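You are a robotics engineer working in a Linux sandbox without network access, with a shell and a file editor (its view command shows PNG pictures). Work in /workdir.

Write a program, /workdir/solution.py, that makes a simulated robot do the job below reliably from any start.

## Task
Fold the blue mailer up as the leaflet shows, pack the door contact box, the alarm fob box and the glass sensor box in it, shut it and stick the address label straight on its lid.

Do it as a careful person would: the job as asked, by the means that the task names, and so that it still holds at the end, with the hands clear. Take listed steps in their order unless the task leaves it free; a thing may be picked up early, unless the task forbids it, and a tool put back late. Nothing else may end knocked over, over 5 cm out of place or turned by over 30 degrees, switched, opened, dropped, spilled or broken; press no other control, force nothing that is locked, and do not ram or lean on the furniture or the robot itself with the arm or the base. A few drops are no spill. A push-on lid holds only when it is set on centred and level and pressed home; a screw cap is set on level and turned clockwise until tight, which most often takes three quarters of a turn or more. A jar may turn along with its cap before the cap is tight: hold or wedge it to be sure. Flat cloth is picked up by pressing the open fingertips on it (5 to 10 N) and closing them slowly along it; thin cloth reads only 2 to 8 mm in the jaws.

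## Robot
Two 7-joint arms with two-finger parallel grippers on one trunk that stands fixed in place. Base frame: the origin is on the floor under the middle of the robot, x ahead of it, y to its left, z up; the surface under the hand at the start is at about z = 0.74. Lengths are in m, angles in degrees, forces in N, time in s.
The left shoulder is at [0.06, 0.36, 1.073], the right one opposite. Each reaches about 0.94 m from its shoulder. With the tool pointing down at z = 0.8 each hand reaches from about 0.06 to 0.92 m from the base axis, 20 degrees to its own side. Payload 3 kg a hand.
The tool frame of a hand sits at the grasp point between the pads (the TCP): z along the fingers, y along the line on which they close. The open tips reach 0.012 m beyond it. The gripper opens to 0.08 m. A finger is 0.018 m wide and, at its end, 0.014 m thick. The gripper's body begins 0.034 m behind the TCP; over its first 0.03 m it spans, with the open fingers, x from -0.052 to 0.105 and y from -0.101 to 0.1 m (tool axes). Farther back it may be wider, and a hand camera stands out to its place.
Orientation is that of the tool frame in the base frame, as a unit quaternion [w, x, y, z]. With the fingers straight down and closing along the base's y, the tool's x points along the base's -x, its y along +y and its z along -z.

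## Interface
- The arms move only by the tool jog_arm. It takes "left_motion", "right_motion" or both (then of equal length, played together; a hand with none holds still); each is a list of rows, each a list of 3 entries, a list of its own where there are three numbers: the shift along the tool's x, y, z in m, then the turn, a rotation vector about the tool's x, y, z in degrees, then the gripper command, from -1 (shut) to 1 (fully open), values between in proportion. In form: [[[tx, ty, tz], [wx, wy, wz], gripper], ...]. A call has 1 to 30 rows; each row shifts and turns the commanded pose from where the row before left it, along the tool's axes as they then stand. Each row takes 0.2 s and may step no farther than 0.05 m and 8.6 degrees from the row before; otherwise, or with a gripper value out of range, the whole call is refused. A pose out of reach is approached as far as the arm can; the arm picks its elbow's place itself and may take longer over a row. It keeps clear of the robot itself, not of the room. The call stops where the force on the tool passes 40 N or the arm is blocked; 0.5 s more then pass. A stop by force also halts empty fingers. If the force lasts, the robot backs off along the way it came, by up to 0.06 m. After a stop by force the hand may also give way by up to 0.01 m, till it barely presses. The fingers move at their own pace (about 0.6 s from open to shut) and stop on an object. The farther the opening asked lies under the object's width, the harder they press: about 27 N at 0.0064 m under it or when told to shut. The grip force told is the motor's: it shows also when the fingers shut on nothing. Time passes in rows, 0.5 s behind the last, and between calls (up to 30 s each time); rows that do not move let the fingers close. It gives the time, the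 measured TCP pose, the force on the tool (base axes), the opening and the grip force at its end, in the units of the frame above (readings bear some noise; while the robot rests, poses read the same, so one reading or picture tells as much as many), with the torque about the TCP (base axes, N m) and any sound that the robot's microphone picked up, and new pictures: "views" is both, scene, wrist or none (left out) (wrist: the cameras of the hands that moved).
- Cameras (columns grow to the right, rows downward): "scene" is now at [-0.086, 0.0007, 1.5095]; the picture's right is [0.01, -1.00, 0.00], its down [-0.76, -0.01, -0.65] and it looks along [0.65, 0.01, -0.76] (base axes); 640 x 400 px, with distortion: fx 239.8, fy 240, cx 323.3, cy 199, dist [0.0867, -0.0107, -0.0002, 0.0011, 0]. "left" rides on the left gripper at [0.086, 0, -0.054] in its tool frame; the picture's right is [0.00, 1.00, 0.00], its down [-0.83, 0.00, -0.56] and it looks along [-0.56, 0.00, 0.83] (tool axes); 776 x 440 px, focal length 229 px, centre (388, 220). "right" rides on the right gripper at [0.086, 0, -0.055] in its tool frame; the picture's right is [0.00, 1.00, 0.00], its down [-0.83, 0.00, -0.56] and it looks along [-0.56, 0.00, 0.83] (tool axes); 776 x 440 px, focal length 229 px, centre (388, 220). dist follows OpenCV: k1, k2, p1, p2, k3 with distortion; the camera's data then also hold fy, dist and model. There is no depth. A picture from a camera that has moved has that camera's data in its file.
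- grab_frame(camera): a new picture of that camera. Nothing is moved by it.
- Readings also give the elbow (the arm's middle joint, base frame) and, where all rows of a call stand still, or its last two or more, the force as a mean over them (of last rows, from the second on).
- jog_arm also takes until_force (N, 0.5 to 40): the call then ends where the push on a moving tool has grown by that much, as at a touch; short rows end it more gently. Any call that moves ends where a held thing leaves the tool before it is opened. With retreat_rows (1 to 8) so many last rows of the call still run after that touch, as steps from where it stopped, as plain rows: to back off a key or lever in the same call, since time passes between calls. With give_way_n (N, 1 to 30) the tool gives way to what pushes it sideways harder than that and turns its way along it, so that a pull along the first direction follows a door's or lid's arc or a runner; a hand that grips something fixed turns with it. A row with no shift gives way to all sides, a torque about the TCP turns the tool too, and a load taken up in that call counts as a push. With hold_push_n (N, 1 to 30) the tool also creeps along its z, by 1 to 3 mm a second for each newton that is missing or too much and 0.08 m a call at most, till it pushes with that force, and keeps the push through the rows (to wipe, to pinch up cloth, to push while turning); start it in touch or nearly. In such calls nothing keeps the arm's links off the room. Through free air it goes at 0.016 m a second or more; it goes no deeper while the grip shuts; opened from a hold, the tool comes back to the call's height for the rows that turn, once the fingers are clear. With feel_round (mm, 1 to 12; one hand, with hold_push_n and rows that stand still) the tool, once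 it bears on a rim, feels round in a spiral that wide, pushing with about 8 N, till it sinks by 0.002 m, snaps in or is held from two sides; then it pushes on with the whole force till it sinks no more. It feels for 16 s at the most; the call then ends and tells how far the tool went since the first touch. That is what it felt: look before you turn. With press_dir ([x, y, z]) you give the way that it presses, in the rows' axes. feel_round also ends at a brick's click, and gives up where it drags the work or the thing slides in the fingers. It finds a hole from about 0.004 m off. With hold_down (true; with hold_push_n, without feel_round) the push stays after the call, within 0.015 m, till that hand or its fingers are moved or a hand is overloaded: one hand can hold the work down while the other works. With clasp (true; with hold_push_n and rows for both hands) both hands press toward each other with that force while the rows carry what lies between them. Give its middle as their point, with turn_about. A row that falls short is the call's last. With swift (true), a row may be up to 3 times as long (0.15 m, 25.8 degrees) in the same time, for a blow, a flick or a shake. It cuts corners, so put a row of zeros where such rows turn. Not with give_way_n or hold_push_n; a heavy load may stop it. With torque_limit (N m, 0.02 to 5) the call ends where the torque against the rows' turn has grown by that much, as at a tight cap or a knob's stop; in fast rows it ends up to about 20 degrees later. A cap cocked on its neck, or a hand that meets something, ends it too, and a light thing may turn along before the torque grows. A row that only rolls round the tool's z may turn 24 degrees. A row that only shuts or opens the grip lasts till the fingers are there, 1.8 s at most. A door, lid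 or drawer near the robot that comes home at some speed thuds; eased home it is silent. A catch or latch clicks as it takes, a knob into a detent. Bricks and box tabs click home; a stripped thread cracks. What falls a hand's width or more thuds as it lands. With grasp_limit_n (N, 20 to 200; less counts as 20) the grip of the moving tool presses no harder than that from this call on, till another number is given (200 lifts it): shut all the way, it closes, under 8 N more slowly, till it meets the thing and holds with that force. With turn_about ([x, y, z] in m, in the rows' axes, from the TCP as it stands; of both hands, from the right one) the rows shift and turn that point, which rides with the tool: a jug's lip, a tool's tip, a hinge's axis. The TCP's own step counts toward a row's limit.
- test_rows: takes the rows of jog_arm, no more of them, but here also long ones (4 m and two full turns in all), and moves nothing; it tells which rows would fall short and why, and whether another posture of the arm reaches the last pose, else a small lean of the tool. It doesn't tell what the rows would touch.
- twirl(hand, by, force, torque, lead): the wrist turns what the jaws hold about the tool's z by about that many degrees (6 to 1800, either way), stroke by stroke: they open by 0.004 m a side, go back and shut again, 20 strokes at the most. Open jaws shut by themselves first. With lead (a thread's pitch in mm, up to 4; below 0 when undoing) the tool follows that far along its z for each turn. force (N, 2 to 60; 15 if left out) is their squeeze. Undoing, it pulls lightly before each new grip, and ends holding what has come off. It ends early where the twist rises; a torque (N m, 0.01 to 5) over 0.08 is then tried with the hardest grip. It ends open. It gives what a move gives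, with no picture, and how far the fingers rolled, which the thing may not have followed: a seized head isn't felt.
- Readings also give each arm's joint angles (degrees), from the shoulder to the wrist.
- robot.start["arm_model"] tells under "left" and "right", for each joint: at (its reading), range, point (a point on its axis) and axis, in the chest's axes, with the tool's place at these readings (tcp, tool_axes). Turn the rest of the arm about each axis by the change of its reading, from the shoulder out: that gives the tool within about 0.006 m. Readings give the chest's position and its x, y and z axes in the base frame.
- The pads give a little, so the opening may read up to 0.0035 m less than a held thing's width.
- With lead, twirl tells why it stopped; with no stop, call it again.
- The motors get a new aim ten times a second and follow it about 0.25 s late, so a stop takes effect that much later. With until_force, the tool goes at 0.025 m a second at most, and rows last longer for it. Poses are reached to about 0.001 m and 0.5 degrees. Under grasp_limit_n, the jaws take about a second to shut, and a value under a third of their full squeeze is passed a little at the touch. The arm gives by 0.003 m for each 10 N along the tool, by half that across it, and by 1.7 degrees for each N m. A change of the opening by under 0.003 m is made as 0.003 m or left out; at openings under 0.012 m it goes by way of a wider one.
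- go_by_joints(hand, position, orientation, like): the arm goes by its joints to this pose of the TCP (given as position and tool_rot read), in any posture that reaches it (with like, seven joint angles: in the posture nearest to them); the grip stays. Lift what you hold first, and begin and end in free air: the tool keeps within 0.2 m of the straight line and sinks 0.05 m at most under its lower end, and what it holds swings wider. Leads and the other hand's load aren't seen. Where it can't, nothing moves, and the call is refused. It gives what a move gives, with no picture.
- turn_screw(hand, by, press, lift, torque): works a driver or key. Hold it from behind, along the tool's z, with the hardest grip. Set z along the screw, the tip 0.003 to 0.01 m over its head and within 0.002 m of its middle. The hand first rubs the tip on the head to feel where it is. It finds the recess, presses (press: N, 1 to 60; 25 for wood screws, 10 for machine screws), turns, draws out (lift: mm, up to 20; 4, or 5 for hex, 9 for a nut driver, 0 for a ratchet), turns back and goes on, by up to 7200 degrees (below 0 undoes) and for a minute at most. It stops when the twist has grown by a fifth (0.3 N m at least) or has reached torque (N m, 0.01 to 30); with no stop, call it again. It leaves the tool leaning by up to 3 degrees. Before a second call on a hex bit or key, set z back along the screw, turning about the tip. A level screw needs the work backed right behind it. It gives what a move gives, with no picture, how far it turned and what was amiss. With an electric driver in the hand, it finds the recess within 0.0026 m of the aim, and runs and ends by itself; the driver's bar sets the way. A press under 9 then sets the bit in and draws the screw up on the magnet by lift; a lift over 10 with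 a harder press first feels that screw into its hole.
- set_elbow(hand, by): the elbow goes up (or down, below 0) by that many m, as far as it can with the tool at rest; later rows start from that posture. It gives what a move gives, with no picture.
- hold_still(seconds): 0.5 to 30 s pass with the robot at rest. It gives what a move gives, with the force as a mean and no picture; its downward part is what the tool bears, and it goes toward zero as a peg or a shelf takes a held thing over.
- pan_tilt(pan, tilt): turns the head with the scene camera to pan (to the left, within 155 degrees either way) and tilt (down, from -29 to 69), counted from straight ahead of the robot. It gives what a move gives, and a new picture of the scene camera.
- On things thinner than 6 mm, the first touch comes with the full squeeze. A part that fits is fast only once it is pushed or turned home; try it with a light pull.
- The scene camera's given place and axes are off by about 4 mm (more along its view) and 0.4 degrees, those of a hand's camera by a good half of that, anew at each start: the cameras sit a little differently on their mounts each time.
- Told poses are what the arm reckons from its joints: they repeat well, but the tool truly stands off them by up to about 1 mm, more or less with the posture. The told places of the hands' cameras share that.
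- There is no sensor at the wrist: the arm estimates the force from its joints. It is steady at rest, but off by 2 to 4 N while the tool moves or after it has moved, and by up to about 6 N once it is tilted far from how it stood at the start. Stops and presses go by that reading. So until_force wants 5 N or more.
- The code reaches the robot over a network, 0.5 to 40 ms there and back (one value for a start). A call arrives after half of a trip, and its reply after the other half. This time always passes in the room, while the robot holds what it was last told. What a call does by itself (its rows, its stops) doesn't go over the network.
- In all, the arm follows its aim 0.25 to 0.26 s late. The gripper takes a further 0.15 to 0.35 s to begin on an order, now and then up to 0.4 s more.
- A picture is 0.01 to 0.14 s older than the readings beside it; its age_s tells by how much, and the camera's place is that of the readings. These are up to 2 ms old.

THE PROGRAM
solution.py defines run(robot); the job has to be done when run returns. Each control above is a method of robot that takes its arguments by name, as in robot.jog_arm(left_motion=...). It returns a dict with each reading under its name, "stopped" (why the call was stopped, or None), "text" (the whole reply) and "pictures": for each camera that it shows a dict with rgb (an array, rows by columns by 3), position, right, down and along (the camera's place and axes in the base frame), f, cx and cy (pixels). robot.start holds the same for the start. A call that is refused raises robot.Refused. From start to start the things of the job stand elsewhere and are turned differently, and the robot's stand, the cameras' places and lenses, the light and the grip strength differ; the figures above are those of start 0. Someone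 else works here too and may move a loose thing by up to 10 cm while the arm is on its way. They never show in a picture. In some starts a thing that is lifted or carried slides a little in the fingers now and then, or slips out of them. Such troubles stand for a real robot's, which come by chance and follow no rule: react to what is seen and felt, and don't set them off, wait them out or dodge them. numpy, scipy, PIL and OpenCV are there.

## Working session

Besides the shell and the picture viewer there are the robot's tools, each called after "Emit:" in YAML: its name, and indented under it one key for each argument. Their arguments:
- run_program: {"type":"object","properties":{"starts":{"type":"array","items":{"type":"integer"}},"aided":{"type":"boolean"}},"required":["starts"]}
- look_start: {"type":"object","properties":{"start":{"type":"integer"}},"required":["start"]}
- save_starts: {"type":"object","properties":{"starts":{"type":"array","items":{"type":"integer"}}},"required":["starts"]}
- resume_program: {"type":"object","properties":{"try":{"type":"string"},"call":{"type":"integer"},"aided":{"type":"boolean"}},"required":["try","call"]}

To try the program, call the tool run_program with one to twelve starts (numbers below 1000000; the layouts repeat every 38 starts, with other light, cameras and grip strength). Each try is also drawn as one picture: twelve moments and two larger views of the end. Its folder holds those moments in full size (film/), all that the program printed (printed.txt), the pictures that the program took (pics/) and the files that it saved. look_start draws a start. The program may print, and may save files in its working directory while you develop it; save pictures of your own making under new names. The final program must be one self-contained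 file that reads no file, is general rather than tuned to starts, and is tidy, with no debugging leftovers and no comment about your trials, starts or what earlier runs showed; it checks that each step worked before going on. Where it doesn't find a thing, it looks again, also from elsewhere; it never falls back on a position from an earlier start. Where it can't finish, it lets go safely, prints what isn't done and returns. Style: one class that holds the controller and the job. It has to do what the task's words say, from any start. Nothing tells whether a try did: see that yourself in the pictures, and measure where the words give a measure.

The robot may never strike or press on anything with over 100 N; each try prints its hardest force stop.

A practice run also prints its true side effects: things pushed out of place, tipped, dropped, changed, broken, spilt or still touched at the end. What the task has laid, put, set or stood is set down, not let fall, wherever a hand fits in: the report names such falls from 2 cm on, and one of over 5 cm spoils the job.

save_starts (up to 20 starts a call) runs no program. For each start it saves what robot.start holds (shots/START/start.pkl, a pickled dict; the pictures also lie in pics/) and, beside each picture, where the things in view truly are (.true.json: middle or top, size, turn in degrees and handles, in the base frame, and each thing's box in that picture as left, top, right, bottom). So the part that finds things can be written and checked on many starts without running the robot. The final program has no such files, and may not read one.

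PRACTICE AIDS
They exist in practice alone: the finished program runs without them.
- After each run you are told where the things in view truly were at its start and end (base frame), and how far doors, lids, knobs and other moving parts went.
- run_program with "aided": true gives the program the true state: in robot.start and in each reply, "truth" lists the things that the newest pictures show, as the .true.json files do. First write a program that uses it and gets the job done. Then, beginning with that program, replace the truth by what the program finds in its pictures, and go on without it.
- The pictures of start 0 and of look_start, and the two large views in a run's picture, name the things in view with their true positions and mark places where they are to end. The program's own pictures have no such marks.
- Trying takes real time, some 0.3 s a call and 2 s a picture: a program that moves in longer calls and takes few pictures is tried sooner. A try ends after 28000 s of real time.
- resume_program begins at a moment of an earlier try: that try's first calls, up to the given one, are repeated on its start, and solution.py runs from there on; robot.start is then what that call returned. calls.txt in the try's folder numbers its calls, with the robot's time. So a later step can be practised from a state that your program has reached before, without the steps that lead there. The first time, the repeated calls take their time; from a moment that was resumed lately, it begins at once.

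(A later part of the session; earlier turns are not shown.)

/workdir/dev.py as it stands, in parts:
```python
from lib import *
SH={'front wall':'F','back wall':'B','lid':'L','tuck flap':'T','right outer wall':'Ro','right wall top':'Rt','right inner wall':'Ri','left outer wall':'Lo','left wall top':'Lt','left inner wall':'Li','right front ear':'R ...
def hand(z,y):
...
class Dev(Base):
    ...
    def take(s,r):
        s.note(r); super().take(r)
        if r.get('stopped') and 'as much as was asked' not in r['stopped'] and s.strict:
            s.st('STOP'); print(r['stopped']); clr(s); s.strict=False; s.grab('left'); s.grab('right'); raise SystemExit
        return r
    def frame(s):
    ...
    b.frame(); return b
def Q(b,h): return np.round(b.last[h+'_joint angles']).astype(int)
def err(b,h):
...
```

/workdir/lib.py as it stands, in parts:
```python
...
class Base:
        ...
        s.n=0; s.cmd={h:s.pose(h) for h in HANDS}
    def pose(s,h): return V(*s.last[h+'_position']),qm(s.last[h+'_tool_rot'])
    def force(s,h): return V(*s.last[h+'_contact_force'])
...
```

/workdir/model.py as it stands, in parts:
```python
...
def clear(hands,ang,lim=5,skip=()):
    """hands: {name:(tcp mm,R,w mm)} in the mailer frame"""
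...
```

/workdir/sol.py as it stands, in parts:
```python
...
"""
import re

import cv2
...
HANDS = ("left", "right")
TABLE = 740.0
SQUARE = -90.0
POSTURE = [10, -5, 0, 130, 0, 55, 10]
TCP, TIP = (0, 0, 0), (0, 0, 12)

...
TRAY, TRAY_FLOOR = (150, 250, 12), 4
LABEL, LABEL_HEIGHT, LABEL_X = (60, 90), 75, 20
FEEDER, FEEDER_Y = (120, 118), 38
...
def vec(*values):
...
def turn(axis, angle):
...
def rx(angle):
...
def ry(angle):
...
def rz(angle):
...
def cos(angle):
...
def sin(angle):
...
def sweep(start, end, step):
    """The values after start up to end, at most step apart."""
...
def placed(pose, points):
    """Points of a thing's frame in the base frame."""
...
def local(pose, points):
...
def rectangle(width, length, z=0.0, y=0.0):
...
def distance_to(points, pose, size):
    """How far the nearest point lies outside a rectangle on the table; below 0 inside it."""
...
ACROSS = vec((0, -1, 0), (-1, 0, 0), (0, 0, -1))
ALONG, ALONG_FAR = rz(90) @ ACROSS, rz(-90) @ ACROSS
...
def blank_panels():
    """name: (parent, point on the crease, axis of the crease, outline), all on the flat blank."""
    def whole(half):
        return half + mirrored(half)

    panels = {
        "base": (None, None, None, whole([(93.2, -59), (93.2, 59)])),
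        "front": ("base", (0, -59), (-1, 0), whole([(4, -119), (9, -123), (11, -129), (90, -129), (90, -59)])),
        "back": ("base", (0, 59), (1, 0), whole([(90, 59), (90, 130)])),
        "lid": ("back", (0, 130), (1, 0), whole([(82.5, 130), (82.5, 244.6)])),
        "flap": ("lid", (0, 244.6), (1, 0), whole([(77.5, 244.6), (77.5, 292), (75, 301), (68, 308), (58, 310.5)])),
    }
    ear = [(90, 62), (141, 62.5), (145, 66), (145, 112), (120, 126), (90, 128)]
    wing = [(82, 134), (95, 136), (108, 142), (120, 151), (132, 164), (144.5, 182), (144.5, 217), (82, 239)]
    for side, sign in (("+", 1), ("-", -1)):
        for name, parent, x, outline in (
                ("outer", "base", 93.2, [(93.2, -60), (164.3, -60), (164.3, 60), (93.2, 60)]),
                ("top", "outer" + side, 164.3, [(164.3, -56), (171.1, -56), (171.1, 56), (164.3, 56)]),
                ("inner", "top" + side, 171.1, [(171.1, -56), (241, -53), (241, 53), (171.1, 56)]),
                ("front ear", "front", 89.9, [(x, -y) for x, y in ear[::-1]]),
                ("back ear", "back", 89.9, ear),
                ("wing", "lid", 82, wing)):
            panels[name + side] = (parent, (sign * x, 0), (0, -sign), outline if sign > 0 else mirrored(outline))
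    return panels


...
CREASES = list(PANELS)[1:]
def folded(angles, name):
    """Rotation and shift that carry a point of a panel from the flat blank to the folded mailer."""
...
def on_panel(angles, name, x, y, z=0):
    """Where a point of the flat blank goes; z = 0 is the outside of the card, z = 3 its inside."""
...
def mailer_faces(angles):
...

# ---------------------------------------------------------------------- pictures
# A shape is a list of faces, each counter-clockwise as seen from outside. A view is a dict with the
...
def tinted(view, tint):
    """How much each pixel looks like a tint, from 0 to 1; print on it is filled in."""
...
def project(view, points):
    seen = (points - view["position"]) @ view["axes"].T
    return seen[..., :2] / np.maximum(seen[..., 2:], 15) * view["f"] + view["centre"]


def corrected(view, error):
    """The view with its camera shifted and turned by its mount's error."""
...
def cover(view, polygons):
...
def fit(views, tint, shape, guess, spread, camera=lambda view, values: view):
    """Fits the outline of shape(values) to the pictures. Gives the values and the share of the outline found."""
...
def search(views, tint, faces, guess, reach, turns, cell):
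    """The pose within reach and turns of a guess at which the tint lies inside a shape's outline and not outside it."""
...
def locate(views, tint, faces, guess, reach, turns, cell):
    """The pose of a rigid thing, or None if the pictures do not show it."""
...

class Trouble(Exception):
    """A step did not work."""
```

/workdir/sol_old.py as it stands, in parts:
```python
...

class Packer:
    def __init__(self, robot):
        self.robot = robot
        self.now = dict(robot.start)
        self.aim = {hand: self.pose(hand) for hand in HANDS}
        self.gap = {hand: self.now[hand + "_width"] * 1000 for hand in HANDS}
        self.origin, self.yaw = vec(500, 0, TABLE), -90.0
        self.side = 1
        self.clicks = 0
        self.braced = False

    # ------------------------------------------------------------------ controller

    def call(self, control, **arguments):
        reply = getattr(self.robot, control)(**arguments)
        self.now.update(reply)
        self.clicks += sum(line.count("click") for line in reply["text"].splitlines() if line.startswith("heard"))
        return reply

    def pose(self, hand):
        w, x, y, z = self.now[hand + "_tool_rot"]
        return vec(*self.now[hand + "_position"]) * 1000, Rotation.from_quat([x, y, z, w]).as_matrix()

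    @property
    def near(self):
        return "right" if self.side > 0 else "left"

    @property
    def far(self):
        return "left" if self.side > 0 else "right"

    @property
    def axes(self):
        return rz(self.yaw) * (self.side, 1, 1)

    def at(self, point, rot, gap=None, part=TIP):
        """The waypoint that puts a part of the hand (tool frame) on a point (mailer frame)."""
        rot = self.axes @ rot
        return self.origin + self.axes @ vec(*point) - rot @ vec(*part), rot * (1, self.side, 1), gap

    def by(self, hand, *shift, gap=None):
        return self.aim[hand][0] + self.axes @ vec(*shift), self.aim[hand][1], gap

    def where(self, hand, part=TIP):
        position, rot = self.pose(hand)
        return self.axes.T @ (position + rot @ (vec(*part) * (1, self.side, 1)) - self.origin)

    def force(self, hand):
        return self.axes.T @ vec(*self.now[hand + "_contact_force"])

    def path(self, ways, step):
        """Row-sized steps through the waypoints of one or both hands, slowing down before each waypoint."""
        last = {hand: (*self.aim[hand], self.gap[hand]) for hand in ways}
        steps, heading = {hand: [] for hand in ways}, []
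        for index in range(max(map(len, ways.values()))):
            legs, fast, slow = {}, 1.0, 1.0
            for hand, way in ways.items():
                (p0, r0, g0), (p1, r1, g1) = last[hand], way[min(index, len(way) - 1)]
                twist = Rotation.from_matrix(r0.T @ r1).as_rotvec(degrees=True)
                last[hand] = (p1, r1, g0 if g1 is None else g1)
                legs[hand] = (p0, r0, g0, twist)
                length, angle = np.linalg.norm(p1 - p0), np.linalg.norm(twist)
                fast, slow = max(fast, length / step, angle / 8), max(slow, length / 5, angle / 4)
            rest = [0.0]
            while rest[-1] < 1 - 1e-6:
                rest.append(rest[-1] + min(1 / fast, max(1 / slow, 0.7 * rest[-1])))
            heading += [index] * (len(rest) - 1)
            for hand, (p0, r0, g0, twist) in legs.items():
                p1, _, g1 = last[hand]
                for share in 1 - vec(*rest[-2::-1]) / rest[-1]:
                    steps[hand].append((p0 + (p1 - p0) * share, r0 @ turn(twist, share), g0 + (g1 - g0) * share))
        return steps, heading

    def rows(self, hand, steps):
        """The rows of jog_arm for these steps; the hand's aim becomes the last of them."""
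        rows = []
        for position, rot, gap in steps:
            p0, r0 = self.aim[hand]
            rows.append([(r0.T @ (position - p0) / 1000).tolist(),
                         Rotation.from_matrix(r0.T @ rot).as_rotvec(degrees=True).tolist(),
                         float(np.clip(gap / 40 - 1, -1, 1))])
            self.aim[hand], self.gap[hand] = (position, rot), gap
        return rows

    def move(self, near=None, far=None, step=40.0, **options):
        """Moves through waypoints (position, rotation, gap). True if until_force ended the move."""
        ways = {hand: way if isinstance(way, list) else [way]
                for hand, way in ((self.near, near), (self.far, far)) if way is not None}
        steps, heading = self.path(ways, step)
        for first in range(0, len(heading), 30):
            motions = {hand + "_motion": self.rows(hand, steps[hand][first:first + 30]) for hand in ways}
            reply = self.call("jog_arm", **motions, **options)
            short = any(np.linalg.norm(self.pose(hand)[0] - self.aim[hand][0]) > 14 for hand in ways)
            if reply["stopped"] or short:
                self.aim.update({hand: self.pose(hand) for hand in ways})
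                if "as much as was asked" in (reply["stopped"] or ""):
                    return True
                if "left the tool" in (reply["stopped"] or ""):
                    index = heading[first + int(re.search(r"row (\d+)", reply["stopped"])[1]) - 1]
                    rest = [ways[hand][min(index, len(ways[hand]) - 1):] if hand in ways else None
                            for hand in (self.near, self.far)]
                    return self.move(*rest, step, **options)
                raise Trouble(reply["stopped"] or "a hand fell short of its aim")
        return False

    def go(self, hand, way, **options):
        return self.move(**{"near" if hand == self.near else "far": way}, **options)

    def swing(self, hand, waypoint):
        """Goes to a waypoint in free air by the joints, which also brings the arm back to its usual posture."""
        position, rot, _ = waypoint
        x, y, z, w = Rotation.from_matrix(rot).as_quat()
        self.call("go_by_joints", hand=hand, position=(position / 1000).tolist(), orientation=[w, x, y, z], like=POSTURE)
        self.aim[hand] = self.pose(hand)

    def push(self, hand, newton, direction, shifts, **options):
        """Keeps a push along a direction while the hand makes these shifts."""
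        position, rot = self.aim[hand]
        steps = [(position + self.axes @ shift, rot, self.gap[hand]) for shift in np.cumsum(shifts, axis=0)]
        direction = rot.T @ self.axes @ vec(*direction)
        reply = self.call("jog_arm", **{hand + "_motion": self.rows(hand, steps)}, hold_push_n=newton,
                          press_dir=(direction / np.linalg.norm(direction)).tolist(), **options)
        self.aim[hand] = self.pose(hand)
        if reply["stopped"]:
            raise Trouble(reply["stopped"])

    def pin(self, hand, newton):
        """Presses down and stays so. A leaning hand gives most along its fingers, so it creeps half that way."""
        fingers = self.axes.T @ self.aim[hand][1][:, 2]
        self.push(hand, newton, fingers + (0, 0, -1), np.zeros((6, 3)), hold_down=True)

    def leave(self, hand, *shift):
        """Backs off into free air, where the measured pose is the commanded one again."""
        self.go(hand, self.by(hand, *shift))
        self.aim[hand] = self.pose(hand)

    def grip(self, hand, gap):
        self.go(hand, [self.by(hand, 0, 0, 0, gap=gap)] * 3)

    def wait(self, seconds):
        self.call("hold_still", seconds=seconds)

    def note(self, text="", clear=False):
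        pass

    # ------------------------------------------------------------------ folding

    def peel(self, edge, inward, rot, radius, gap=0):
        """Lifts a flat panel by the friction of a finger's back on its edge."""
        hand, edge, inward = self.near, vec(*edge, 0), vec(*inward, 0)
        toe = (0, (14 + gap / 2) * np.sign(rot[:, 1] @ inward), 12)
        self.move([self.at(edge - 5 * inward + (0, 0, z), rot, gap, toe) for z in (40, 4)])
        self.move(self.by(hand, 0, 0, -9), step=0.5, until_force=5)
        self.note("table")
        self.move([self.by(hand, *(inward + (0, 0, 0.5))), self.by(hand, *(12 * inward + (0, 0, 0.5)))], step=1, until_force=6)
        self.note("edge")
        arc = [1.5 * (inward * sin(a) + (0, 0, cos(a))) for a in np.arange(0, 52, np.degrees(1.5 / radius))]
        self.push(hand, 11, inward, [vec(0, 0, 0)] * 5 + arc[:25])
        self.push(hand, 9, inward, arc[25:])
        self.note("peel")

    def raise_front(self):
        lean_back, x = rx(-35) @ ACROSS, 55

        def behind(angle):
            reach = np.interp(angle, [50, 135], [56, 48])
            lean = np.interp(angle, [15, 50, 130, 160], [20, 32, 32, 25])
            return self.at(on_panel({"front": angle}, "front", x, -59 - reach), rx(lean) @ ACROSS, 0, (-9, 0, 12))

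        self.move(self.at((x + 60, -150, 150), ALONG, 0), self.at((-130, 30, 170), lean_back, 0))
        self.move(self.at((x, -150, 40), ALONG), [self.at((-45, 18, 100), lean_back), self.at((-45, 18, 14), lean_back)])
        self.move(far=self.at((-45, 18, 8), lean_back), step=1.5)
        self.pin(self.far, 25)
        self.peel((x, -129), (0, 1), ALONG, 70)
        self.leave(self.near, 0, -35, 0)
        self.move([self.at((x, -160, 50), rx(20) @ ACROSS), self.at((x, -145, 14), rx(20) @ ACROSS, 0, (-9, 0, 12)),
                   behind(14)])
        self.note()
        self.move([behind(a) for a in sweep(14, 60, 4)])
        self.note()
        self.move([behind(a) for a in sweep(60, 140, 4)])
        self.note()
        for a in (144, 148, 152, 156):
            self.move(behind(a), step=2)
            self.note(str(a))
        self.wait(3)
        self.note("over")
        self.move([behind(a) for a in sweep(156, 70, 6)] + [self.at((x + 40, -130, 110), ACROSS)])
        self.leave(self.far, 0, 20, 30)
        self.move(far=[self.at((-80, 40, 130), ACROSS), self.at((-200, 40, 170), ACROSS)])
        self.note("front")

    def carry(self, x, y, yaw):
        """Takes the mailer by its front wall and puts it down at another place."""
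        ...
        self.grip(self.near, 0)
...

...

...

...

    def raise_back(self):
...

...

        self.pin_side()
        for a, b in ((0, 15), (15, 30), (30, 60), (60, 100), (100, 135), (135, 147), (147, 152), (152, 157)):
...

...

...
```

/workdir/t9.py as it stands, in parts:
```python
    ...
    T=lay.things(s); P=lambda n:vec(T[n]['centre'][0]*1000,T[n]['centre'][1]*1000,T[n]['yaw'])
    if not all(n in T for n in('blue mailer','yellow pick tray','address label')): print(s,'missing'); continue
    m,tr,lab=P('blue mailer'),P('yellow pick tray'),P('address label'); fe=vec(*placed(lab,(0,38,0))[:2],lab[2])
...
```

```bash
cd /workdir; python - <<'E'
s=open('sol.py').read()
s=s.replace("POSTURE = [10, -5, 0, 130, 0, 55, 10]\n","POSTURE = [20, -10, 0, 135, 15, 50, -85]\nTRIES = 4\n")
s=s.replace('''class Trouble(Exception):
    """A step did not work."""
''','''def overlap(views, faces):
    """How many more blue pixels than others a shape covers."""
    return sum(np.vdot(cover(view, [project(view, face) for face in faces]),
                       (2 * tinted(view, "blue") - 1) * (1 - view["hidden"])) for view in views)


def hand_parts(gap):
    """The corners of the fingers and the body of a hand, then of its camera and wrist, in the tool frame."""
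    finger = [(-1, 13), (15, 13), (28, -36), (-1, -36)]
    blocks = [((-56, 30), (-103, 103), (-100, -33)), ((30, 120), (-25, 25), (-100, -45)), ((-55, 55), (-55, 55), (-300, -100))]
    return ([vec(*[(x, sign * (gap / 2 + y), z) for x in (-11, 11) for y, z in finger]) for sign in (1, -1)]
            + [vec(*itertools.product(*block)) for block in blocks])


class Trouble(Exception):
    """A step did not work."""
''')
s=s.replace("import re\n","import itertools\nimport re\n")
s+='''

class Packer:
    def __init__(self, robot):
        self.robot = robot
        self.now = dict(robot.start)
        self.aim = {hand: self.pose(hand) for hand in HANDS}
        self.gap = {hand: self.now[hand + "_width"] * 1000 for hand in HANDS}
        self.mount_error = {hand: np.zeros(6) for hand in HANDS}
        self.clicks = 0
        self.side = 1
        self.frame = self.mailer = vec(500, 0, SQUARE)
        self.angles, self.locked = {}, {}
        self.pinning, self.way_out = None, []
        self.tray = self.feeder = self.free_span = None

    # ------------------------------------------------------------------ controller

    def call(self, control, **arguments):
        reply = getattr(self.robot, control)(**arguments)
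        self.now.update(reply)
        self.clicks += sum(line.count("click") for line in reply["text"].splitlines() if line.startswith("heard"))
        return reply

    def pose(self, hand):
        w, x, y, z = self.now[hand + "_tool_rot"]
        return vec(*self.now[hand + "_position"]) * 1000, Rotation.from_quat([x, y, z, w]).as_matrix()

    @property
    def near(self):
        return "right" if self.side > 0 else "left"

    @property
    def far(self):
        return "left" if self.side > 0 else "right"

    @property
    def axes(self):
        return rz(self.frame[2]) * (self.side, 1, 1)

    def at(self, point, rot, gap=None, part=TIP):
        """The waypoint that puts a part of the hand (tool frame) on a point."""
        rot = self.axes @ rot
        return placed(self.frame, vec(*point) * (self.side, 1, 1)) - rot @ vec(*part), rot * (1, self.side, 1), gap

    def by(self, hand, *shift, gap=None):
        return self.aim[hand][0] + self.axes @ vec(*shift), self.aim[hand][1], gap

    def where(self, hand, part=TIP):
        position, rot = self.pose(hand)
        return local(self.frame, position + rot @ (vec(*part) * (1, self.side, 1))) * (self.side, 1, 1)

    def force(self, hand):
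        return self.axes.T @ vec(*self.now[hand + "_contact_force"])

    def width(self, hand):
        return self.now[hand + "_width"] * 1000

    def path(self, ways, step):
        """Row-sized steps through the waypoints of one or both hands, slowing down before each waypoint."""
        last = {hand: (*self.aim[hand], self.gap[hand]) for hand in ways}
        steps, heading = {hand: [] for hand in ways}, []
        for index in range(max(map(len, ways.values()))):
            legs, fast, slow = {}, 1.0, 1.0
            for hand, way in ways.items():
                (p0, r0, g0), (p1, r1, g1) = last[hand], way[min(index, len(way) - 1)]
                twist = Rotation.from_matrix(r0.T @ r1).as_rotvec(degrees=True)
                last[hand] = (p1, r1, g0 if g1 is None else g1)
                legs[hand] = (p0, r0, g0, twist)
                length, angle = np.linalg.norm(p1 - p0), np.linalg.norm(twist)
                fast, slow = max(fast, length / step, angle / 8), max(slow, length / 5, angle / 4)
            rest = [0.0]
            while rest[-1] < 1 - 1e-6:
                rest.append(rest[-1] + min(1 / fast, max(1 / slow, 0.7 * rest[-1])))
            heading += [index] * (len(rest) - 1)
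            for hand, (p0, r0, g0, twist) in legs.items():
                p1, _, g1 = last[hand]
                for share in 1 - vec(*rest[-2::-1]) / rest[-1]:
                    steps[hand].append((p0 + (p1 - p0) * share, r0 @ turn(twist, share), g0 + (g1 - g0) * share))
        return steps, heading

    def rows(self, hand, steps):
        """The rows of jog_arm for these steps; the hand's aim becomes the last of them."""
        rows = []
        for position, rot, gap in steps:
            p0, r0 = self.aim[hand]
            rows.append([(r0.T @ (position - p0) / 1000).tolist(),
                         Rotation.from_matrix(r0.T @ rot).as_rotvec(degrees=True).tolist(),
                         float(np.clip(gap / 40 - 1, -1, 1))])
            self.aim[hand], self.gap[hand] = (position, rot), gap
        return rows

    def move(self, near=None, far=None, step=40.0, **options):
        """Moves through waypoints (position, rotation, gap). True if until_force ended the move."""
        ways = {hand: way if isinstance(way, list) else [way]
                for hand, way in ((self.near, near), (self.far, far)) if way is not None}
        steps, heading = self.path(ways, step)
        for first in range(0, len(heading), 30):
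            motions = {hand + "_motion": self.rows(hand, steps[hand][first:first + 30]) for hand in ways}
            stopped = self.call("jog_arm", **motions, **options)["stopped"] or ""
            if stopped or any(np.linalg.norm(self.pose(hand)[0] - self.aim[hand][0]) > 14 for hand in ways):
                self.aim.update({hand: self.pose(hand) for hand in ways})
                if "as much as was asked" in stopped:
                    return True
                if "left the tool" not in stopped:
                    raise Trouble(stopped or "a hand fell short of its aim")
                index = heading[first + int(re.search(r"row (\\d+)", stopped)[1]) - 1]
                rest = [ways[hand][min(index, len(ways[hand]) - 1):] if hand in ways else None
                        for hand in (self.near, self.far)]
                return self.move(*rest, step, **options)
        return False

    def go(self, hand, way, **options):
        return self.move(**{"near" if hand == self.near else "far": way}, **options)

    def push(self, hand, newton, direction, shifts, **options):
        """Keeps a push along a direction while the hand makes these shifts."""
        position, rot = self.aim[hand]
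        steps = [(position + self.axes @ shift, rot, self.gap[hand]) for shift in np.cumsum(shifts, axis=0)]
        direction = rot.T @ self.axes @ vec(*direction)
        reply = self.call("jog_arm", **{hand + "_motion": self.rows(hand, steps)}, hold_push_n=newton,
                          press_dir=(direction / np.linalg.norm(direction)).tolist(), **options)
        self.aim[hand] = self.pose(hand)
        if reply["stopped"]:
            raise Trouble(reply["stopped"])

    def leave(self, hand, *shift):
        """Backs off into free air, where the measured pose is the commanded one again."""
        self.go(hand, self.by(hand, *shift))
        self.aim[hand] = self.pose(hand)

    def withdraw(self, hand, length):
        position, rot = self.aim[hand]
        self.go(hand, (position - length * rot[:, 2], rot, None))

    def grip(self, hand, gap, **options):
        self.go(hand, [self.by(hand, 0, 0, 0, gap=gap)] * 3, **options)

    def wait(self, seconds):
        self.call("hold_still", seconds=seconds)

    def park(self, *hands):
        """Lifts hands to where each looks at the mailer from its own side, and puts their arms in order."""
        ways = {}
        for hand in hands:
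            sign = 1 if hand == "right" else -1
            rot = rz(SQUARE) @ ry(25 * sign) @ rz(90 * sign) @ ACROSS
            position = placed((max(self.mailer[0], 430), self.mailer[1], SQUARE), (155 * sign, 0, 310))
            if np.linalg.norm(position - self.aim[hand][0]) > 30:
                ways[hand] = [self.by(hand, 0, 0, max(0, TABLE + 200 - self.aim[hand][0][2])), (position, rot, 80)]
        if ways:
            self.move(ways.get(self.near), ways.get(self.far))
        for hand in ways:
            if abs(self.now[hand + "_joint angles"][2] - POSTURE[2]) > 25:
                position, rot = self.aim[hand]
                self.call("go_by_joints", hand=hand, position=(position / 1000).tolist(), like=POSTURE,
                          orientation=np.roll(Rotation.from_matrix(rot).as_quat(), 1).tolist())
                self.aim[hand] = self.pose(hand)

    def pin(self, name, newton, points, rot, gap, part=TIP):
        """The far hand comes down through the points and keeps pressing on the mailer under the last one."""
        if self.pinning == (self.far, name):
            return
        self.unpin()
        way, before = [self.at(point, rot, gap, part) for point in points], self.mailer
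        self.move(far=way)
        self.pinning, self.way_out = (self.far, name), way[-2::-1]
        self.move(far=self.by(self.far, 0, 0, -6), step=1.5)
        # A leaning hand gives most along its fingers, so it creeps half that way.
        self.push(self.far, newton, rot[:, 2] + (0, 0, -1), np.zeros((6, 3)), hold_down=True)
        self.look()
        if np.any(np.abs(self.mailer - before) > (7, 7, 4)):
            raise Trouble("the mailer has moved")

    def unpin(self):
        if self.pinning:
            (hand, _), self.pinning = self.pinning, None
            self.leave(hand, 0, 0, 20)
            self.go(hand, self.way_out)
            self.park(hand)

    def back_off(self):
        """Lets go of whatever the hands hold or press on and takes them out of the way."""
        for hand in HANDS:
            if self.pinning is None or hand != self.pinning[0]:
                self.aim[hand] = self.pose(hand)
                if self.aim[hand][0][2] < TABLE + 280:
                    self.grip(hand, min(self.width(hand) + 12, 80), grasp_limit_n=200)
                    self.withdraw(hand, 70)
                    self.aim[hand] = self.pose(hand)
                self.park(hand)
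        self.unpin()

    # ------------------------------------------------------------------ looking

    def view(self, hand):
        picture = self.call("grab_frame", camera=hand)["pictures"][hand]
        rgb = picture["rgb"].astype(np.float32)
        grey = (rgb.min(2) > 0.75 * rgb.max(2)) & (rgb.max(2) > 80)
        view = corrected({"hand": hand, "colour": rgb / np.median(rgb[grey], 0), "hidden": np.zeros(grey.shape, np.float32),
                          "position": vec(*picture["position"]) * 1000, "f": picture["f"],
                          "axes": vec(picture["right"], picture["down"], picture["along"]),
                          "centre": vec(picture["cx"], picture["cy"]) - 0.5}, self.mount_error[hand])
        parts = []
        for other in HANDS:
            position, rot = self.pose(other)
            parts += [position + part @ rot.T for part in hand_parts(self.width(other))[:3 if other == hand else 5]]
        parts = [project(view, part) for part in parts if (part.mean(0) - view["position"]) @ view["axes"][2] > 0]
        view["hidden"] = cover(view, [cv2.convexHull(part.astype(np.float32)) for part in parts])
        return view

    def survey(self):
        """Finds the flat blank, the tray and the label feeder. The blank also shows how the cameras sit on the hands."""
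        blank, views = mailer_faces({}), []
        for x, y in ((500, 0), (440, 100), (560, -100)):
            self.frame = vec(x, y, SQUARE)
            self.move(self.at((170, 0, 310), ACROSS, 80), self.at((-170, 0, 310), ACROSS, 80))
            views = [self.view(hand) for hand in HANDS]
            pose = locate(views, "blue", blank, self.frame, 260, 70, 6)
            if pose is not None:
                break
        else:
            raise Trouble("the mailer is not in sight")
        self.mailer = pose
        self.park(*HANDS)
        both = views + [self.view(hand) for hand in HANDS]
        values, found = fit(both, "blue", lambda values: [placed(values, face) for face in blank],
                            [*pose] + [0] * 12, [10, 10, 5] + [2.5, 2.5, 3, 0.25, 0.25, 0.25] * 2,
                            lambda view, values: corrected(view, values[3:].reshape(2, 6)[HANDS.index(view["hand"])]))
        if found < 0.7:
            raise Trouble("the mailer has moved")
        self.mount_error = {hand: self.mount_error[hand] + error for hand, error in zip(HANDS, values[3:].reshape(2, 6))}
        self.frame = self.mailer = values[:3]
        reach = placed(self.mailer, np.concatenate(blank))[:, 0]
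        self.free_span = reach.min(), reach.max()
        self.tray = self.find("left", "the tray", "yellow", [rectangle(*TRAY)], vec(530, 400, SQUARE), 250, 90, 5, views[:1])
        label = self.find("right", "the label", "white", [rectangle(*LABEL, LABEL_HEIGHT)], vec(530, -360, SQUARE),
                          220, 60, 3, views[1:])
        self.feeder = vec(*placed(label, (0, FEEDER_Y, 0))[:2], label[2])
        self.park(*HANDS)

    def find(self, hand, name, tint, faces, guess, reach, turns, cell, views=()):
        """The pose of a thing near a guess. If the views do not show it, the hand looks from several places."""
        pose = locate(views, tint, faces, guess, reach, turns, cell) if views else None
        for shift in ((0, 0), (-90, 60), (-90, -60), (60, 0)):
            if pose is None:
                self.go(hand, (placed((*guess[:2], 0), (*shift, 310)), rz(SQUARE) @ ACROSS, 80))
                pose = locate([self.view(hand)], tint, faces, guess, reach, turns, cell)
        if pose is None:
            raise Trouble(name + " is not in sight")
        return pose

    def look(self, expected=None):
        """Finds the mailer and the angles of its creases, of which some are expected to have changed."""
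        hands = [hand for hand in HANDS if self.pinning is None or hand != self.pinning[0]]
        expected = {self.named(name): angle for name, angle in (expected or {}).items()}

        def shape(pose, angles):
            return [placed(pose, face) for face in mailer_faces({**angles, **self.locked})]

        def refined(pose, angles):
            values, found = fit(views, "blue", lambda values: shape(values[:3], dict(zip(angles, values[3:]))),
                                [*pose, *angles.values()], [15, 15, 8] + [4] * len(angles))
            return values[:3], dict(zip(angles, values[3:])), found

        def explained(angles, changed):
            pose = search(views, "blue", mailer_faces({**angles, **self.locked}), self.mailer, reach, 25, 5)
            pose, angles, found = refined(pose, angles)
            scanned = dict(angles)
            for name in changed:
                scores = {angle: overlap(views, shape(pose, {**scanned, name: angle})) - 4 * abs(angle - scanned[name])
                          for angle in scanned[name] + np.arange(-120, 121, 8) if -70 < angle < 130}
                scanned[name] = max(scores, key=scores.get)
            if scanned != angles:
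                pose, angles, found = refined(pose, scanned)
            return overlap(views, shape(pose, angles)), pose, angles, found

        for reach in (130, 260):
            self.park(*hands)
            views = [self.view(hand) for hand in hands]
            guesses = [{**self.angles, **expected}] + [{**dict.fromkeys(expected, 0.0), **self.angles}] * bool(expected)
            _, pose, angles, found = max((explained(angles, expected) for angles in guesses), key=lambda result: result[0])
            if found > 0.5:
                self.frame = self.mailer = pose
                self.angles = angles
                return found
            self.unpin()
            hands = HANDS
        raise Trouble("the mailer is not in sight")

    def named(self, name):
        """In the steps, + marks the creases on the near hand's side."""
        return name if self.side > 0 else name.translate(str.maketrans("+-", "-+"))

    def angle(self, name):
        return {**self.angles, **self.locked}.get(self.named(name), 0.0)

    # ------------------------------------------------------------------ folding

    def achieve(self, goal, done, act, expected=None):
        """Acts and looks at the mailer until a goal is reached."""
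        for _ in range(TRIES):
            if done():
                return
            try:
                act()
            except Trouble as trouble:
                print(f"Could not {goal} at this try: {trouble}")
                self.back_off()
            self.look(expected)
        if not done():
            raise Trouble("could not " + goal)

    def crease(self, act, least, expected, room=None):
        """Folds until the first of the expected creases stays at an angle of at least that much."""
        name = next(iter(expected))

        def prepared():
            if room:
                self.make_room(*room)
            act()

        self.achieve("fold the crease " + self.named(name), lambda: self.angle(name) >= least, prepared, expected)

    def make_room(self, near, far):
        """Sees to it that the mailer faces the robot, with that much free table on either side of its middle."""
        right, left = (near, far)[::self.side]
        area = list(itertools.product(np.linspace(-left, right, 24), np.linspace(-70, 70, 8), [0]))
        x = np.clip(480, self.free_span[0] + 90, self.free_span[1] - (150 if self.angle("back") > 60 else 330))

        def clearance(pose):
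            points = placed(pose, area)
            return min(distance_to(points, self.tray, TRAY), distance_to(points, self.feeder, FEEDER), 20)

        goal = max((vec(x, y, SQUARE) for y in range(-250, 251, 5)), key=lambda pose: clearance(pose) - abs(pose[1]) / 100)

        def in_place():
            return (clearance(self.mailer) > clearance(goal) - 15 and -45 < self.mailer[0] - x < 20
                    and abs(self.mailer[2] - SQUARE) < 7)

        self.achieve("make room", in_place, lambda: self.carry(goal))

    def carry(self, goal):
        """Takes the mailer by its front wall to another place, with the hand that it goes toward."""
        self.unpin()
        side, start = self.side, self.mailer
        self.side = 1 if goal[1] < start[1] else -1
        try:
            wall = on_panel({"front": self.angle("front")}, "front", 40, -59 - 54, 1.5)
            self.move([self.at(wall + above, ALONG, 40, TCP) for above in ((60, -15, 170), (0, 0, 60), (0, 0, 0))])
            self.grip(self.near, 0)
            if not 1 < self.width(self.near) < 6:
                raise Trouble("the front wall is not between the fingers")
            way = []
            for share in np.linspace(0, 1, 9):
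                self.frame = start + (goal - start) * np.minimum(vec(2, 2, 1) * share, 1)
                way.append(self.at(wall + (0, 0, 2), ALONG, 0, TCP))
            self.move(way + [self.at(wall, ALONG, 0, TCP)], step=12)
            self.mailer = goal
            self.grip(self.near, 40)
            self.move([self.at(wall + above, ALONG, 40, TCP) for above in ((0, 0, 60), (60, -15, 170))])
            self.park(*HANDS)
        finally:
            self.side = side

    def fold(self):
        self.side = -1 if self.mailer[2] < SQUARE else 1
        self.crease(self.raise_front, 72, {"front": 86, "front ear+": -10, "front ear-": -10})
        self.side = -1
        self.crease(self.raise_back, 65, {"back": 82, "lid": -18, "wing+": -4, "wing-": -4, "back ear+": -12, "back ear-": -12},
                    (280, 246))
        for self.side, room, wall in ((-1, (280, 246), 72), (1, (365, 150), 88)):
            self.crease(lambda: self.fold_ear("back"), 78, {"back ear+": 91, "back": wall}, room)
            self.crease(lambda: self.fold_ear("front"), 78, {"front ear+": 91, "front": wall}, room)
            self.crease(lambda: self.upright("front"), 76, {"front": 84})
            self.crease(lambda: self.upright("back"), 76, {"back": 84})
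            finished = {"outer+": 90, "top+": 80, "inner+": 100, "front ear+": 90, "back ear+": 90, "front": 88, "back": 88}
            self.crease(self.roll_side, 82, finished, room)
            self.locked.update({self.named(name): angle for name, angle in finished.items()})
            self.angles = {name: angle for name, angle in self.angles.items() if name not in self.locked}

    def peel(self, edge, inward, rot, radius):
        """Lifts a flat panel by the friction of a finger's back on its edge."""
        hand, edge, inward = self.near, vec(*edge, 0), vec(*inward, 0)
        toe = (0, 14 * np.sign(rot[:, 1] @ inward), 12)
        self.move([self.at(edge - back * inward + (0, 0, z), rot, 0, toe) for back, z in ((20, 130), (5, 40), (5, 4))])
        self.move(self.by(hand, 0, 0, -9), step=0.5, until_force=5)
        if not self.move([self.by(hand, *(length * inward + (0, 0, 0.5))) for length in (1, 14)], step=1, until_force=6):
            raise Trouble("the finger has missed the edge of the card")
        arc = [1.5 * (inward * sin(a) + (0, 0, cos(a))) for a in np.arange(0, 52, np.degrees(1.5 / radius))]
        self.push(hand, 11, inward, [vec(0, 0, 0)] * 5 + arc[:25])
        self.push(hand, 9, inward, arc[25:])

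    def raise_front(self):
        x = 55

        def behind(angle):
            reach = np.interp(angle, [50, 135], [56, 48])
            lean = np.interp(angle, [15, 50, 130, 160], [20, 32, 32, 25])
            return self.at(on_panel({"front": angle}, "front", x, -59 - reach), rx(lean) @ ACROSS, 0, (-9, 0, 12))

        self.pin("base", 25, [(-130, 30, 170), (-45, 18, 100), (-45, 18, 14)], rx(-35) @ ACROSS, 0)
        if self.angle("front") < 14:
            self.peel((x, -129), (0, 1), ALONG, 70)
            self.leave(self.near, 0, -35, 0)
        else:
            self.move(self.at((x + 40, -160, 130), ACROSS, 0))
        self.move([self.at((x, -160, 50), rx(20) @ ACROSS), self.at((x, -145, 14), rx(20) @ ACROSS, 0, (-9, 0, 12))]
                  + [behind(a) for a in sweep(10, 140, 4)])
        self.move([behind(a) for a in sweep(140, 156, 4)], step=2)
        self.wait(3)
        self.move([behind(a) for a in sweep(156, 70, 6)] + [self.at((x + 40, -130, 110), ACROSS)])
        self.park(self.near)
        self.unpin()

    def wing_grip(self, angles, gap=0):
        """The near hand on its wing, the fingers slanting 20 degrees toward the back wall."""
        rot = folded(angles, "wing+")[0] @ rz(20) @ ry(90) @ ACROSS
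        return self.at(on_panel(angles, "wing+", 132, 211, 1.5), rot, gap, TCP)

    def take_wing(self):
        """Lifts the wing of the flat lid and pinches it."""
        self.pin("lid", 25, [(-120, 199, 120), (-62, 199, 11)], ry(-15) @ ALONG_FAR, 0)
        if self.angle("wing+") < 17:
            self.peel((144.5, 199), (-1, 0), ACROSS, 62)
            self.leave(self.near, 35, 0, 0)
        else:
            self.move(self.at((175, 199, 130), ACROSS))
        rot, pad = ry(-60) @ rz(20) @ ry(90) @ ACROSS, (0, -40, 12)
        under = [self.at(on_panel({"wing+": a}, "wing+", 82 + r, 207), rot, 80, pad)
                 for a, r in zip(np.linspace(17, 60, 12), np.linspace(54, 39, 12))]
        self.move([self.at((165, 207, 40), rot, 80, pad), self.at((152, 207, 14), rot, 80, pad)] + under)
        self.move(self.wing_grip({"wing+": 60}, 12), step=5)
        self.grip(self.near, 0)
        if not 1 < self.width(self.near) < 6:
            raise Trouble("the wing is not between the fingers")

    def pin_side(self):
        """Pins the mailer on the far side: the end of the flat side wall, or the top of the finished one."""
        if self.named("outer-") in self.locked:
            self.pin("wall", 26, [(-140, -24, 130), (-90, -24, 80)], ry(-26) @ ALONG_FAR, 32, (9, 0, 12))
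        else:
            self.pin("side", 20, [(-225, 0, 200), (-225, 0, 11)], ry(12) @ ALONG_FAR, 50)

    def raise_back(self):
        """Swings the lid up by its wing, and with it the back wall."""
        def forth(angle):
            return self.wing_grip({"back": angle, "lid": np.interp(angle, [90, 150], [0, -48]),
                                   "wing+": np.interp(angle, [0, 30, 90, 150], [60, 48, 5, -25])})

        def home(angle):
            return self.wing_grip({"back": angle, "lid": np.interp(angle, [88, 150], [-18, -48]),
                                   "wing+": np.interp(angle, [88, 110], [-8, -25])})

        self.take_wing()
        self.pin_side(look=False)
        self.move([forth(a) for a in sweep(0, 157, 2.5)])
        self.wait(3)
        self.move([home(a) for a in sweep(157, 88, 3)])
        self.grip(self.near, 40)
        self.withdraw(self.near, 70)

    def ear_finger(self, wall, angle):
        """The near hand with one finger against the outside of an ear."""
        if wall == "front":
            rot = ry(np.interp(angle, [75, 130], [22, 0])) @ ACROSS
            y, gap, tip, half = -59 - np.interp(angle, [75, 130], [14, 30]), 0, TIP, (9, 14, 0)
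            upright = np.interp(angle, [60, 100, 160], [92, 86, 76])
        else:
            swing = np.interp(angle, [12, 95], [1, 0])
            rot = ry(39 * swing) @ rx(np.interp(angle, [12, 95, 160], [0, 12, 16])) @ rz(90 * swing) @ ACROSS
            gap = np.interp(angle, [20, 85], [80, 18])
            y, tip, half = 59 + 38, (0, -gap / 2 - 7, 12), (9, 7, 0)
            upright = np.interp(angle, [100, 160], [82, 68])
        angles = {wall: self.locked.get(wall, upright), wall + " ear+": angle}
        outward = -folded(angles, wall + " ear+")[0][:, 2]
        reach = np.interp(angle, [0, 90], [46, 42])
        return self.at(on_panel(angles, wall + " ear+", 90 + reach, y, -np.abs(outward @ rot) @ half), rot, gap, tip)

    def fold_ear(self, wall):
        self.pin_side()
        first, last = max(self.angle(wall + " ear+"), -12 if wall == "back" else 0) - 18, 157 if self.locked else 165
        position, rot, gap = self.ear_finger(wall, first)
        outside = [self.at((240, 30, 200), rot, gap)] if wall == "back" else []
        self.move(outside + [(position - depth * rot[:, 2], rot, gap) for depth in (70, 0)])
        self.move([self.ear_finger(wall, a) for a in sweep(first, last, 6)])
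        self.wait(2)
        self.move([self.ear_finger(wall, a) for a in sweep(last, 90, 8)])
        self.move([self.by(self.near, 12, -5, 0), self.by(self.near, 12, -20, 60)])

    def upright(self, wall):
        """Stands a wall up again by pressing on the top edge of its ear."""
        def finger(angle, above):
            angles = {wall: angle, wall + " ear+": self.angle(wall + " ear+")}
            edge = on_panel(angles, wall + " ear+", 124, -126 if wall == "front" else 126, 1.5)
            return self.at(edge + (0, 0, above), rx(0 if wall == "front" else 15) @ ACROSS, 0)

        self.pin_side()
        first = self.angle(wall)
        self.move([finger(first, above) for above in (100, 25, 5)])
        self.move([finger(a, -1) for a in sweep(first, 92, 2)], until_force=6)
        self.leave(self.near, 0, 0, 25)

    def roll_side(self):
        """Rolls the side wall up and over the ears."""
        def toe(x, z, lean, gap=0):
            return self.at((x, 0, z), ry(lean) @ ACROSS, gap, (0, gap / 2 + 14, 12))

        def straddle(outer, reach, lean, gap):
            return self.at(on_panel({"outer+": outer}, "outer+", 93.2 + reach, 0), ry(lean) @ ACROSS, gap, (0, -gap / 2, 12))

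        self.pin_side()
        self.peel((241, 0), (-1, 0), ACROSS, 75)
        x, _, z = self.where(self.near, (0, 14, 12))
        self.move(toe(x, z - 1, 26), step=3)
        self.move([toe(182, 56, 26), toe(165, 50, 24), toe(171, 22, 17)], step=4)
        self.move([toe(93.2 + 80 * cos(a), 1.5 + 80 * sin(a), 17) for a in sweep(15, 72, 3)])
        self.move([toe(110, 84, 35, 45), straddle(60, 57, 48, 58), straddle(75, 54, 42, 62), straddle(90, 50, 30, 62),
                   straddle(90, 46, 22, 56), straddle(90, 42, 15, 48), straddle(90, 34, 5, 32), straddle(90, 31, 0, 18)], step=4)
        self.latch()
        self.grip(self.near, 30)
        self.move(self.at((89.8, 0, 100), ACROSS))

    def latch(self):
        """Straddling the rolled wall, creases its top with the palm, then squeezes it and presses the tabs home."""
        def press(x, first, gap):
            self.move(self.at((x, 0, 27), ACROSS, first), step=0.6)
            for z in range(25, 12, -1):
                self.move([self.at((x, 0, z), ACROSS, gap)] * 2, step=0.6)
                if self.clicks >= clicks + 2 or np.linalg.norm(self.force(self.near)) > 33.5:
                    break
            self.wait(2)
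            self.move([self.at((x, 0, 31), ACROSS, gap)] * 2)

        clicks = self.clicks
        self.move([self.at((89.8, 0, 33), ACROSS, 8)] * 5)
        for _ in range(3):
            self.move([self.at((83.5, 0, 33), ACROSS, 24)] * 4)
            press(83.5, 24, 33)
            self.move([self.at((89.8, 0, 31), ACROSS, 8.5)] * 6, step=2)
            press(89.8, 8.5, 8.5)
            if self.clicks > clicks:
                return
        raise Trouble("the tabs do not click into their slots")
'''
s=s.replace('''    def pin(self, name, newton, points, rot, gap, part=TIP):''','''    def pin(self, name, newton, points, rot, gap, part=TIP):''')
s=s.replace('''        self.look()
        if np.any(np.abs(self.mailer - before) > (7, 7, 4)):
            raise Trouble("the mailer has moved")
''','''        if self.aim[self.near][0][2] > TABLE + 280:
            self.look()
        if np.any(np.abs(self.mailer - before) > (7, 7, 4)):
            raise Trouble("the mailer has moved")
''').replace("self.pin_side(look=False)","self.pin_side()")
open('sol.py','w').write(s)
E
cat > aid.py <<'E'
import sys,pickle,os,traceback,time,inspect
from sol import *
import model
np.set_printoptions(suppress=True,precision=1,linewidth=200)
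NAMES={'front wall':'front','back wall':'back','lid':'lid','tuck flap':'flap'}; SH={'front':'F','back':'B','lid':'L','flap':'T'}
for w,s,S in (('right','+','R'),('left','-','L')):
    for n,k,c in (('outer wall','outer','o'),('wall top','top','t'),('inner wall','inner','i'),('front ear','front ear','f'),('back ear','back ear','b'),('lid wing','wing','w')):
        NAMES[w+' '+n]=k+s; SH[k+s]=S+c
def short(o): return ' '.join(o.split()).replace('[ ','[').replace('. ',' ').replace('.]',']').replace(' ]',']')
SKIP=('move','go','leave','grip','withdraw','push','<lambda>','prepared','achieve','crease','look','press')
class Aid(Packer):
    trace=()   # functions whose moves are logged
    stop=None
    def __init__(s,robot):
        s.T={}; s.n=0; s.said=''; s.last={}; s.depth=0
        super().__init__(robot); s.keep(robot.start)
        s.id=str(int(abs(sum(robot.start['pictures']['scene']['position']))*1e5)) if 'scene' in robot.start.get('pictures',{}) else ''
    def keep(s,r):
        for t in r.get('truth') or []: s.T[t['name']]=t
    def who(s): return [(f.function,f.lineno) for f in inspect.stack(0) if f.filename.endswith('sol.py') and f.function not in SKIP+('call',)]
    def call(s,c,**k):
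        r=super().call(c,**k); s.n+=1; s.keep(r)
        for l in r.get('text','').split('\n'):
            if not l.startswith(('clock','left_','right_','chest','head','left joints','right joints','truth','picture')) and l.strip() and 'as much as was asked' not in l and l!='taken' and 'left the tool' not in l: print('   >>',s.n,s.who()[:1],l[:110])
        if c=='jog_arm' and s.trace:
            w=s.who()
            if w and w[0][0] in s.trace: s.note('  %s:%d'%w[0])
        return r
    def true_angles(s): return {NAMES[n[12:]]:t['now'] for n,t in s.T.items() if n[12:] in NAMES}
    def tp(s,n='blue mailer'):
        t=s.T[n]; return vec(t['centre'][0]*1000,t['centre'][1]*1000,t['yaw'])
    def err(s,p,n='blue mailer',add=0,mod=360):
        if n not in s.T: return '?'
        t=s.tp(n)+(0,0,add); e=local(t,(*p[:2],0)); e[2]=(p[2]-t[2]+mod/2)%mod-mod/2; return str(e.round(1))
    def look(s,expected=None):
        t=time.process_time(); s.depth+=1
        try: f=super().look(expected)
        finally: s.depth-=1
        w=[n for n,_ in s.who()]
        o=f"L {w[0] if w else ''} c{s.n} {f:.2f} "
        if s.T:
            a=s.true_angles(); est={**s.angles,**s.locked}; names={s.named(n) for n in expected or {}}
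            o+=f"e{s.err(s.mailer)} "+' '.join('%s%.0f/%.0f'%(SH[k],est.get(k,0),a[k]) for k in CREASES if k in a and (k in names or abs(a[k]-est.get(k,0))>5))
        else: o+=' '.join('%s%.0f'%(SH[s.named(k)],s.angle(k)) for k in expected or {})
        if 'make_room' in w or not s.T: o+=f' at{s.mailer.round()}'
        if w[:1]!=['pin'] or f<.75 or s.trace: print(short(o))
        if w[:1] not in(['pin'],['make_room']): s.save()
        if s.stop and s.stop(s): raise SystemExit
        return f
    def survey(s):
        if s.tray is not None: return
        super().survey()
        if s.T: print(short(f"survey c{s.n} {s.mailer.round()} e{s.err(s.mailer)} tray{s.err(s.tray,'yellow pick tray',0,180)} lab{s.err(vec(*placed(s.feeder,(0,-38,0))[:2],s.feeder[2]),'address label')}"))
        s.save()
    def note(s,text=''):
        a=s.true_angles(); o=f"{text} c{s.n} ["+' '.join('%s%.0f'%(SH[k],a[k]) for k in a if abs(a[k]-s.last.get(k,0))>=1.5)+']'
        s.last.update({k:v for k,v in a.items() if abs(v-s.last.get(k,0))>=1.5})
        if s.T: o+=' M'+s.err(s.mailer)
        for h in (s.near,s.far):
            t=f" {h[0]}{np.round(s.where(h),1)} f{np.round(s.force(h)).astype(int)} w{s.now[h+'_width']*1000:.0f}"
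            key=t.split(' f')[0]
            if h==s.near or key!=s.said: o+=t
            if h==s.far: s.said=key
        print(short(o))
    def clr(s,lim=4):
        p=s.tp(); M=rz(p[2])
        print('   ~',model.clear({h[0]:(local(p,s.pose(h)[0]),M.T@s.pose(h)[1],s.now[h+'_width']*1000) for h in HANDS},{SH[k]:v for k,v in s.true_angles().items()},lim),s.q())
    def q(s): return ' '.join(h[0]+str(np.round(s.now[h+'_joint angles']).astype(int).tolist()).replace(' ','') for h in HANDS)
    def back_off(s):
        if s.T: s.note('  at'); s.clr()
        super().back_off()
    def key(s): return '_'.join('%.0f'%(v*1e4) for h in HANDS for v in s.now[h+'_position'])+'_%.0f'%(s.now['clock']*10)
    def save(s):
        pickle.dump({k:v for k,v in s.__dict__.items() if k not in ('robot','now','trace','stop')},open(f'/workdir/state/{s.key()}.pkl','wb'))
    def load(s):
        f=f'/workdir/state/{s.key()}.pkl'
        if s.now['clock']>1:
            if not os.path.exists(f):
                import glob; f=max(glob.glob(f.rsplit('_',1)[0]+'_*.pkl'),key=os.path.getmtime)
            s.__dict__.update(pickle.load(open(f,'rb')))
def main(f):
    def run(robot):
        b=Aid(robot); b.load()
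        try: f(b)
        except SystemExit: pass
        except Trouble as e:
            print('TROUBLE',e,[l.lineno for l in traceback.extract_tb(e.__traceback__)])
            if b.T: b.note('at'); b.clr()
        print('end',b.n,round(b.now['clock']))
    return run
E
rm -f state/*; cat > solution.py <<'E'
import sys; sys.path.insert(0,'/workdir')
from aid import *
@main
def run(b):
    b.survey(); b.fold()
E
python -c "import aid"
```

```text
(no output)
```

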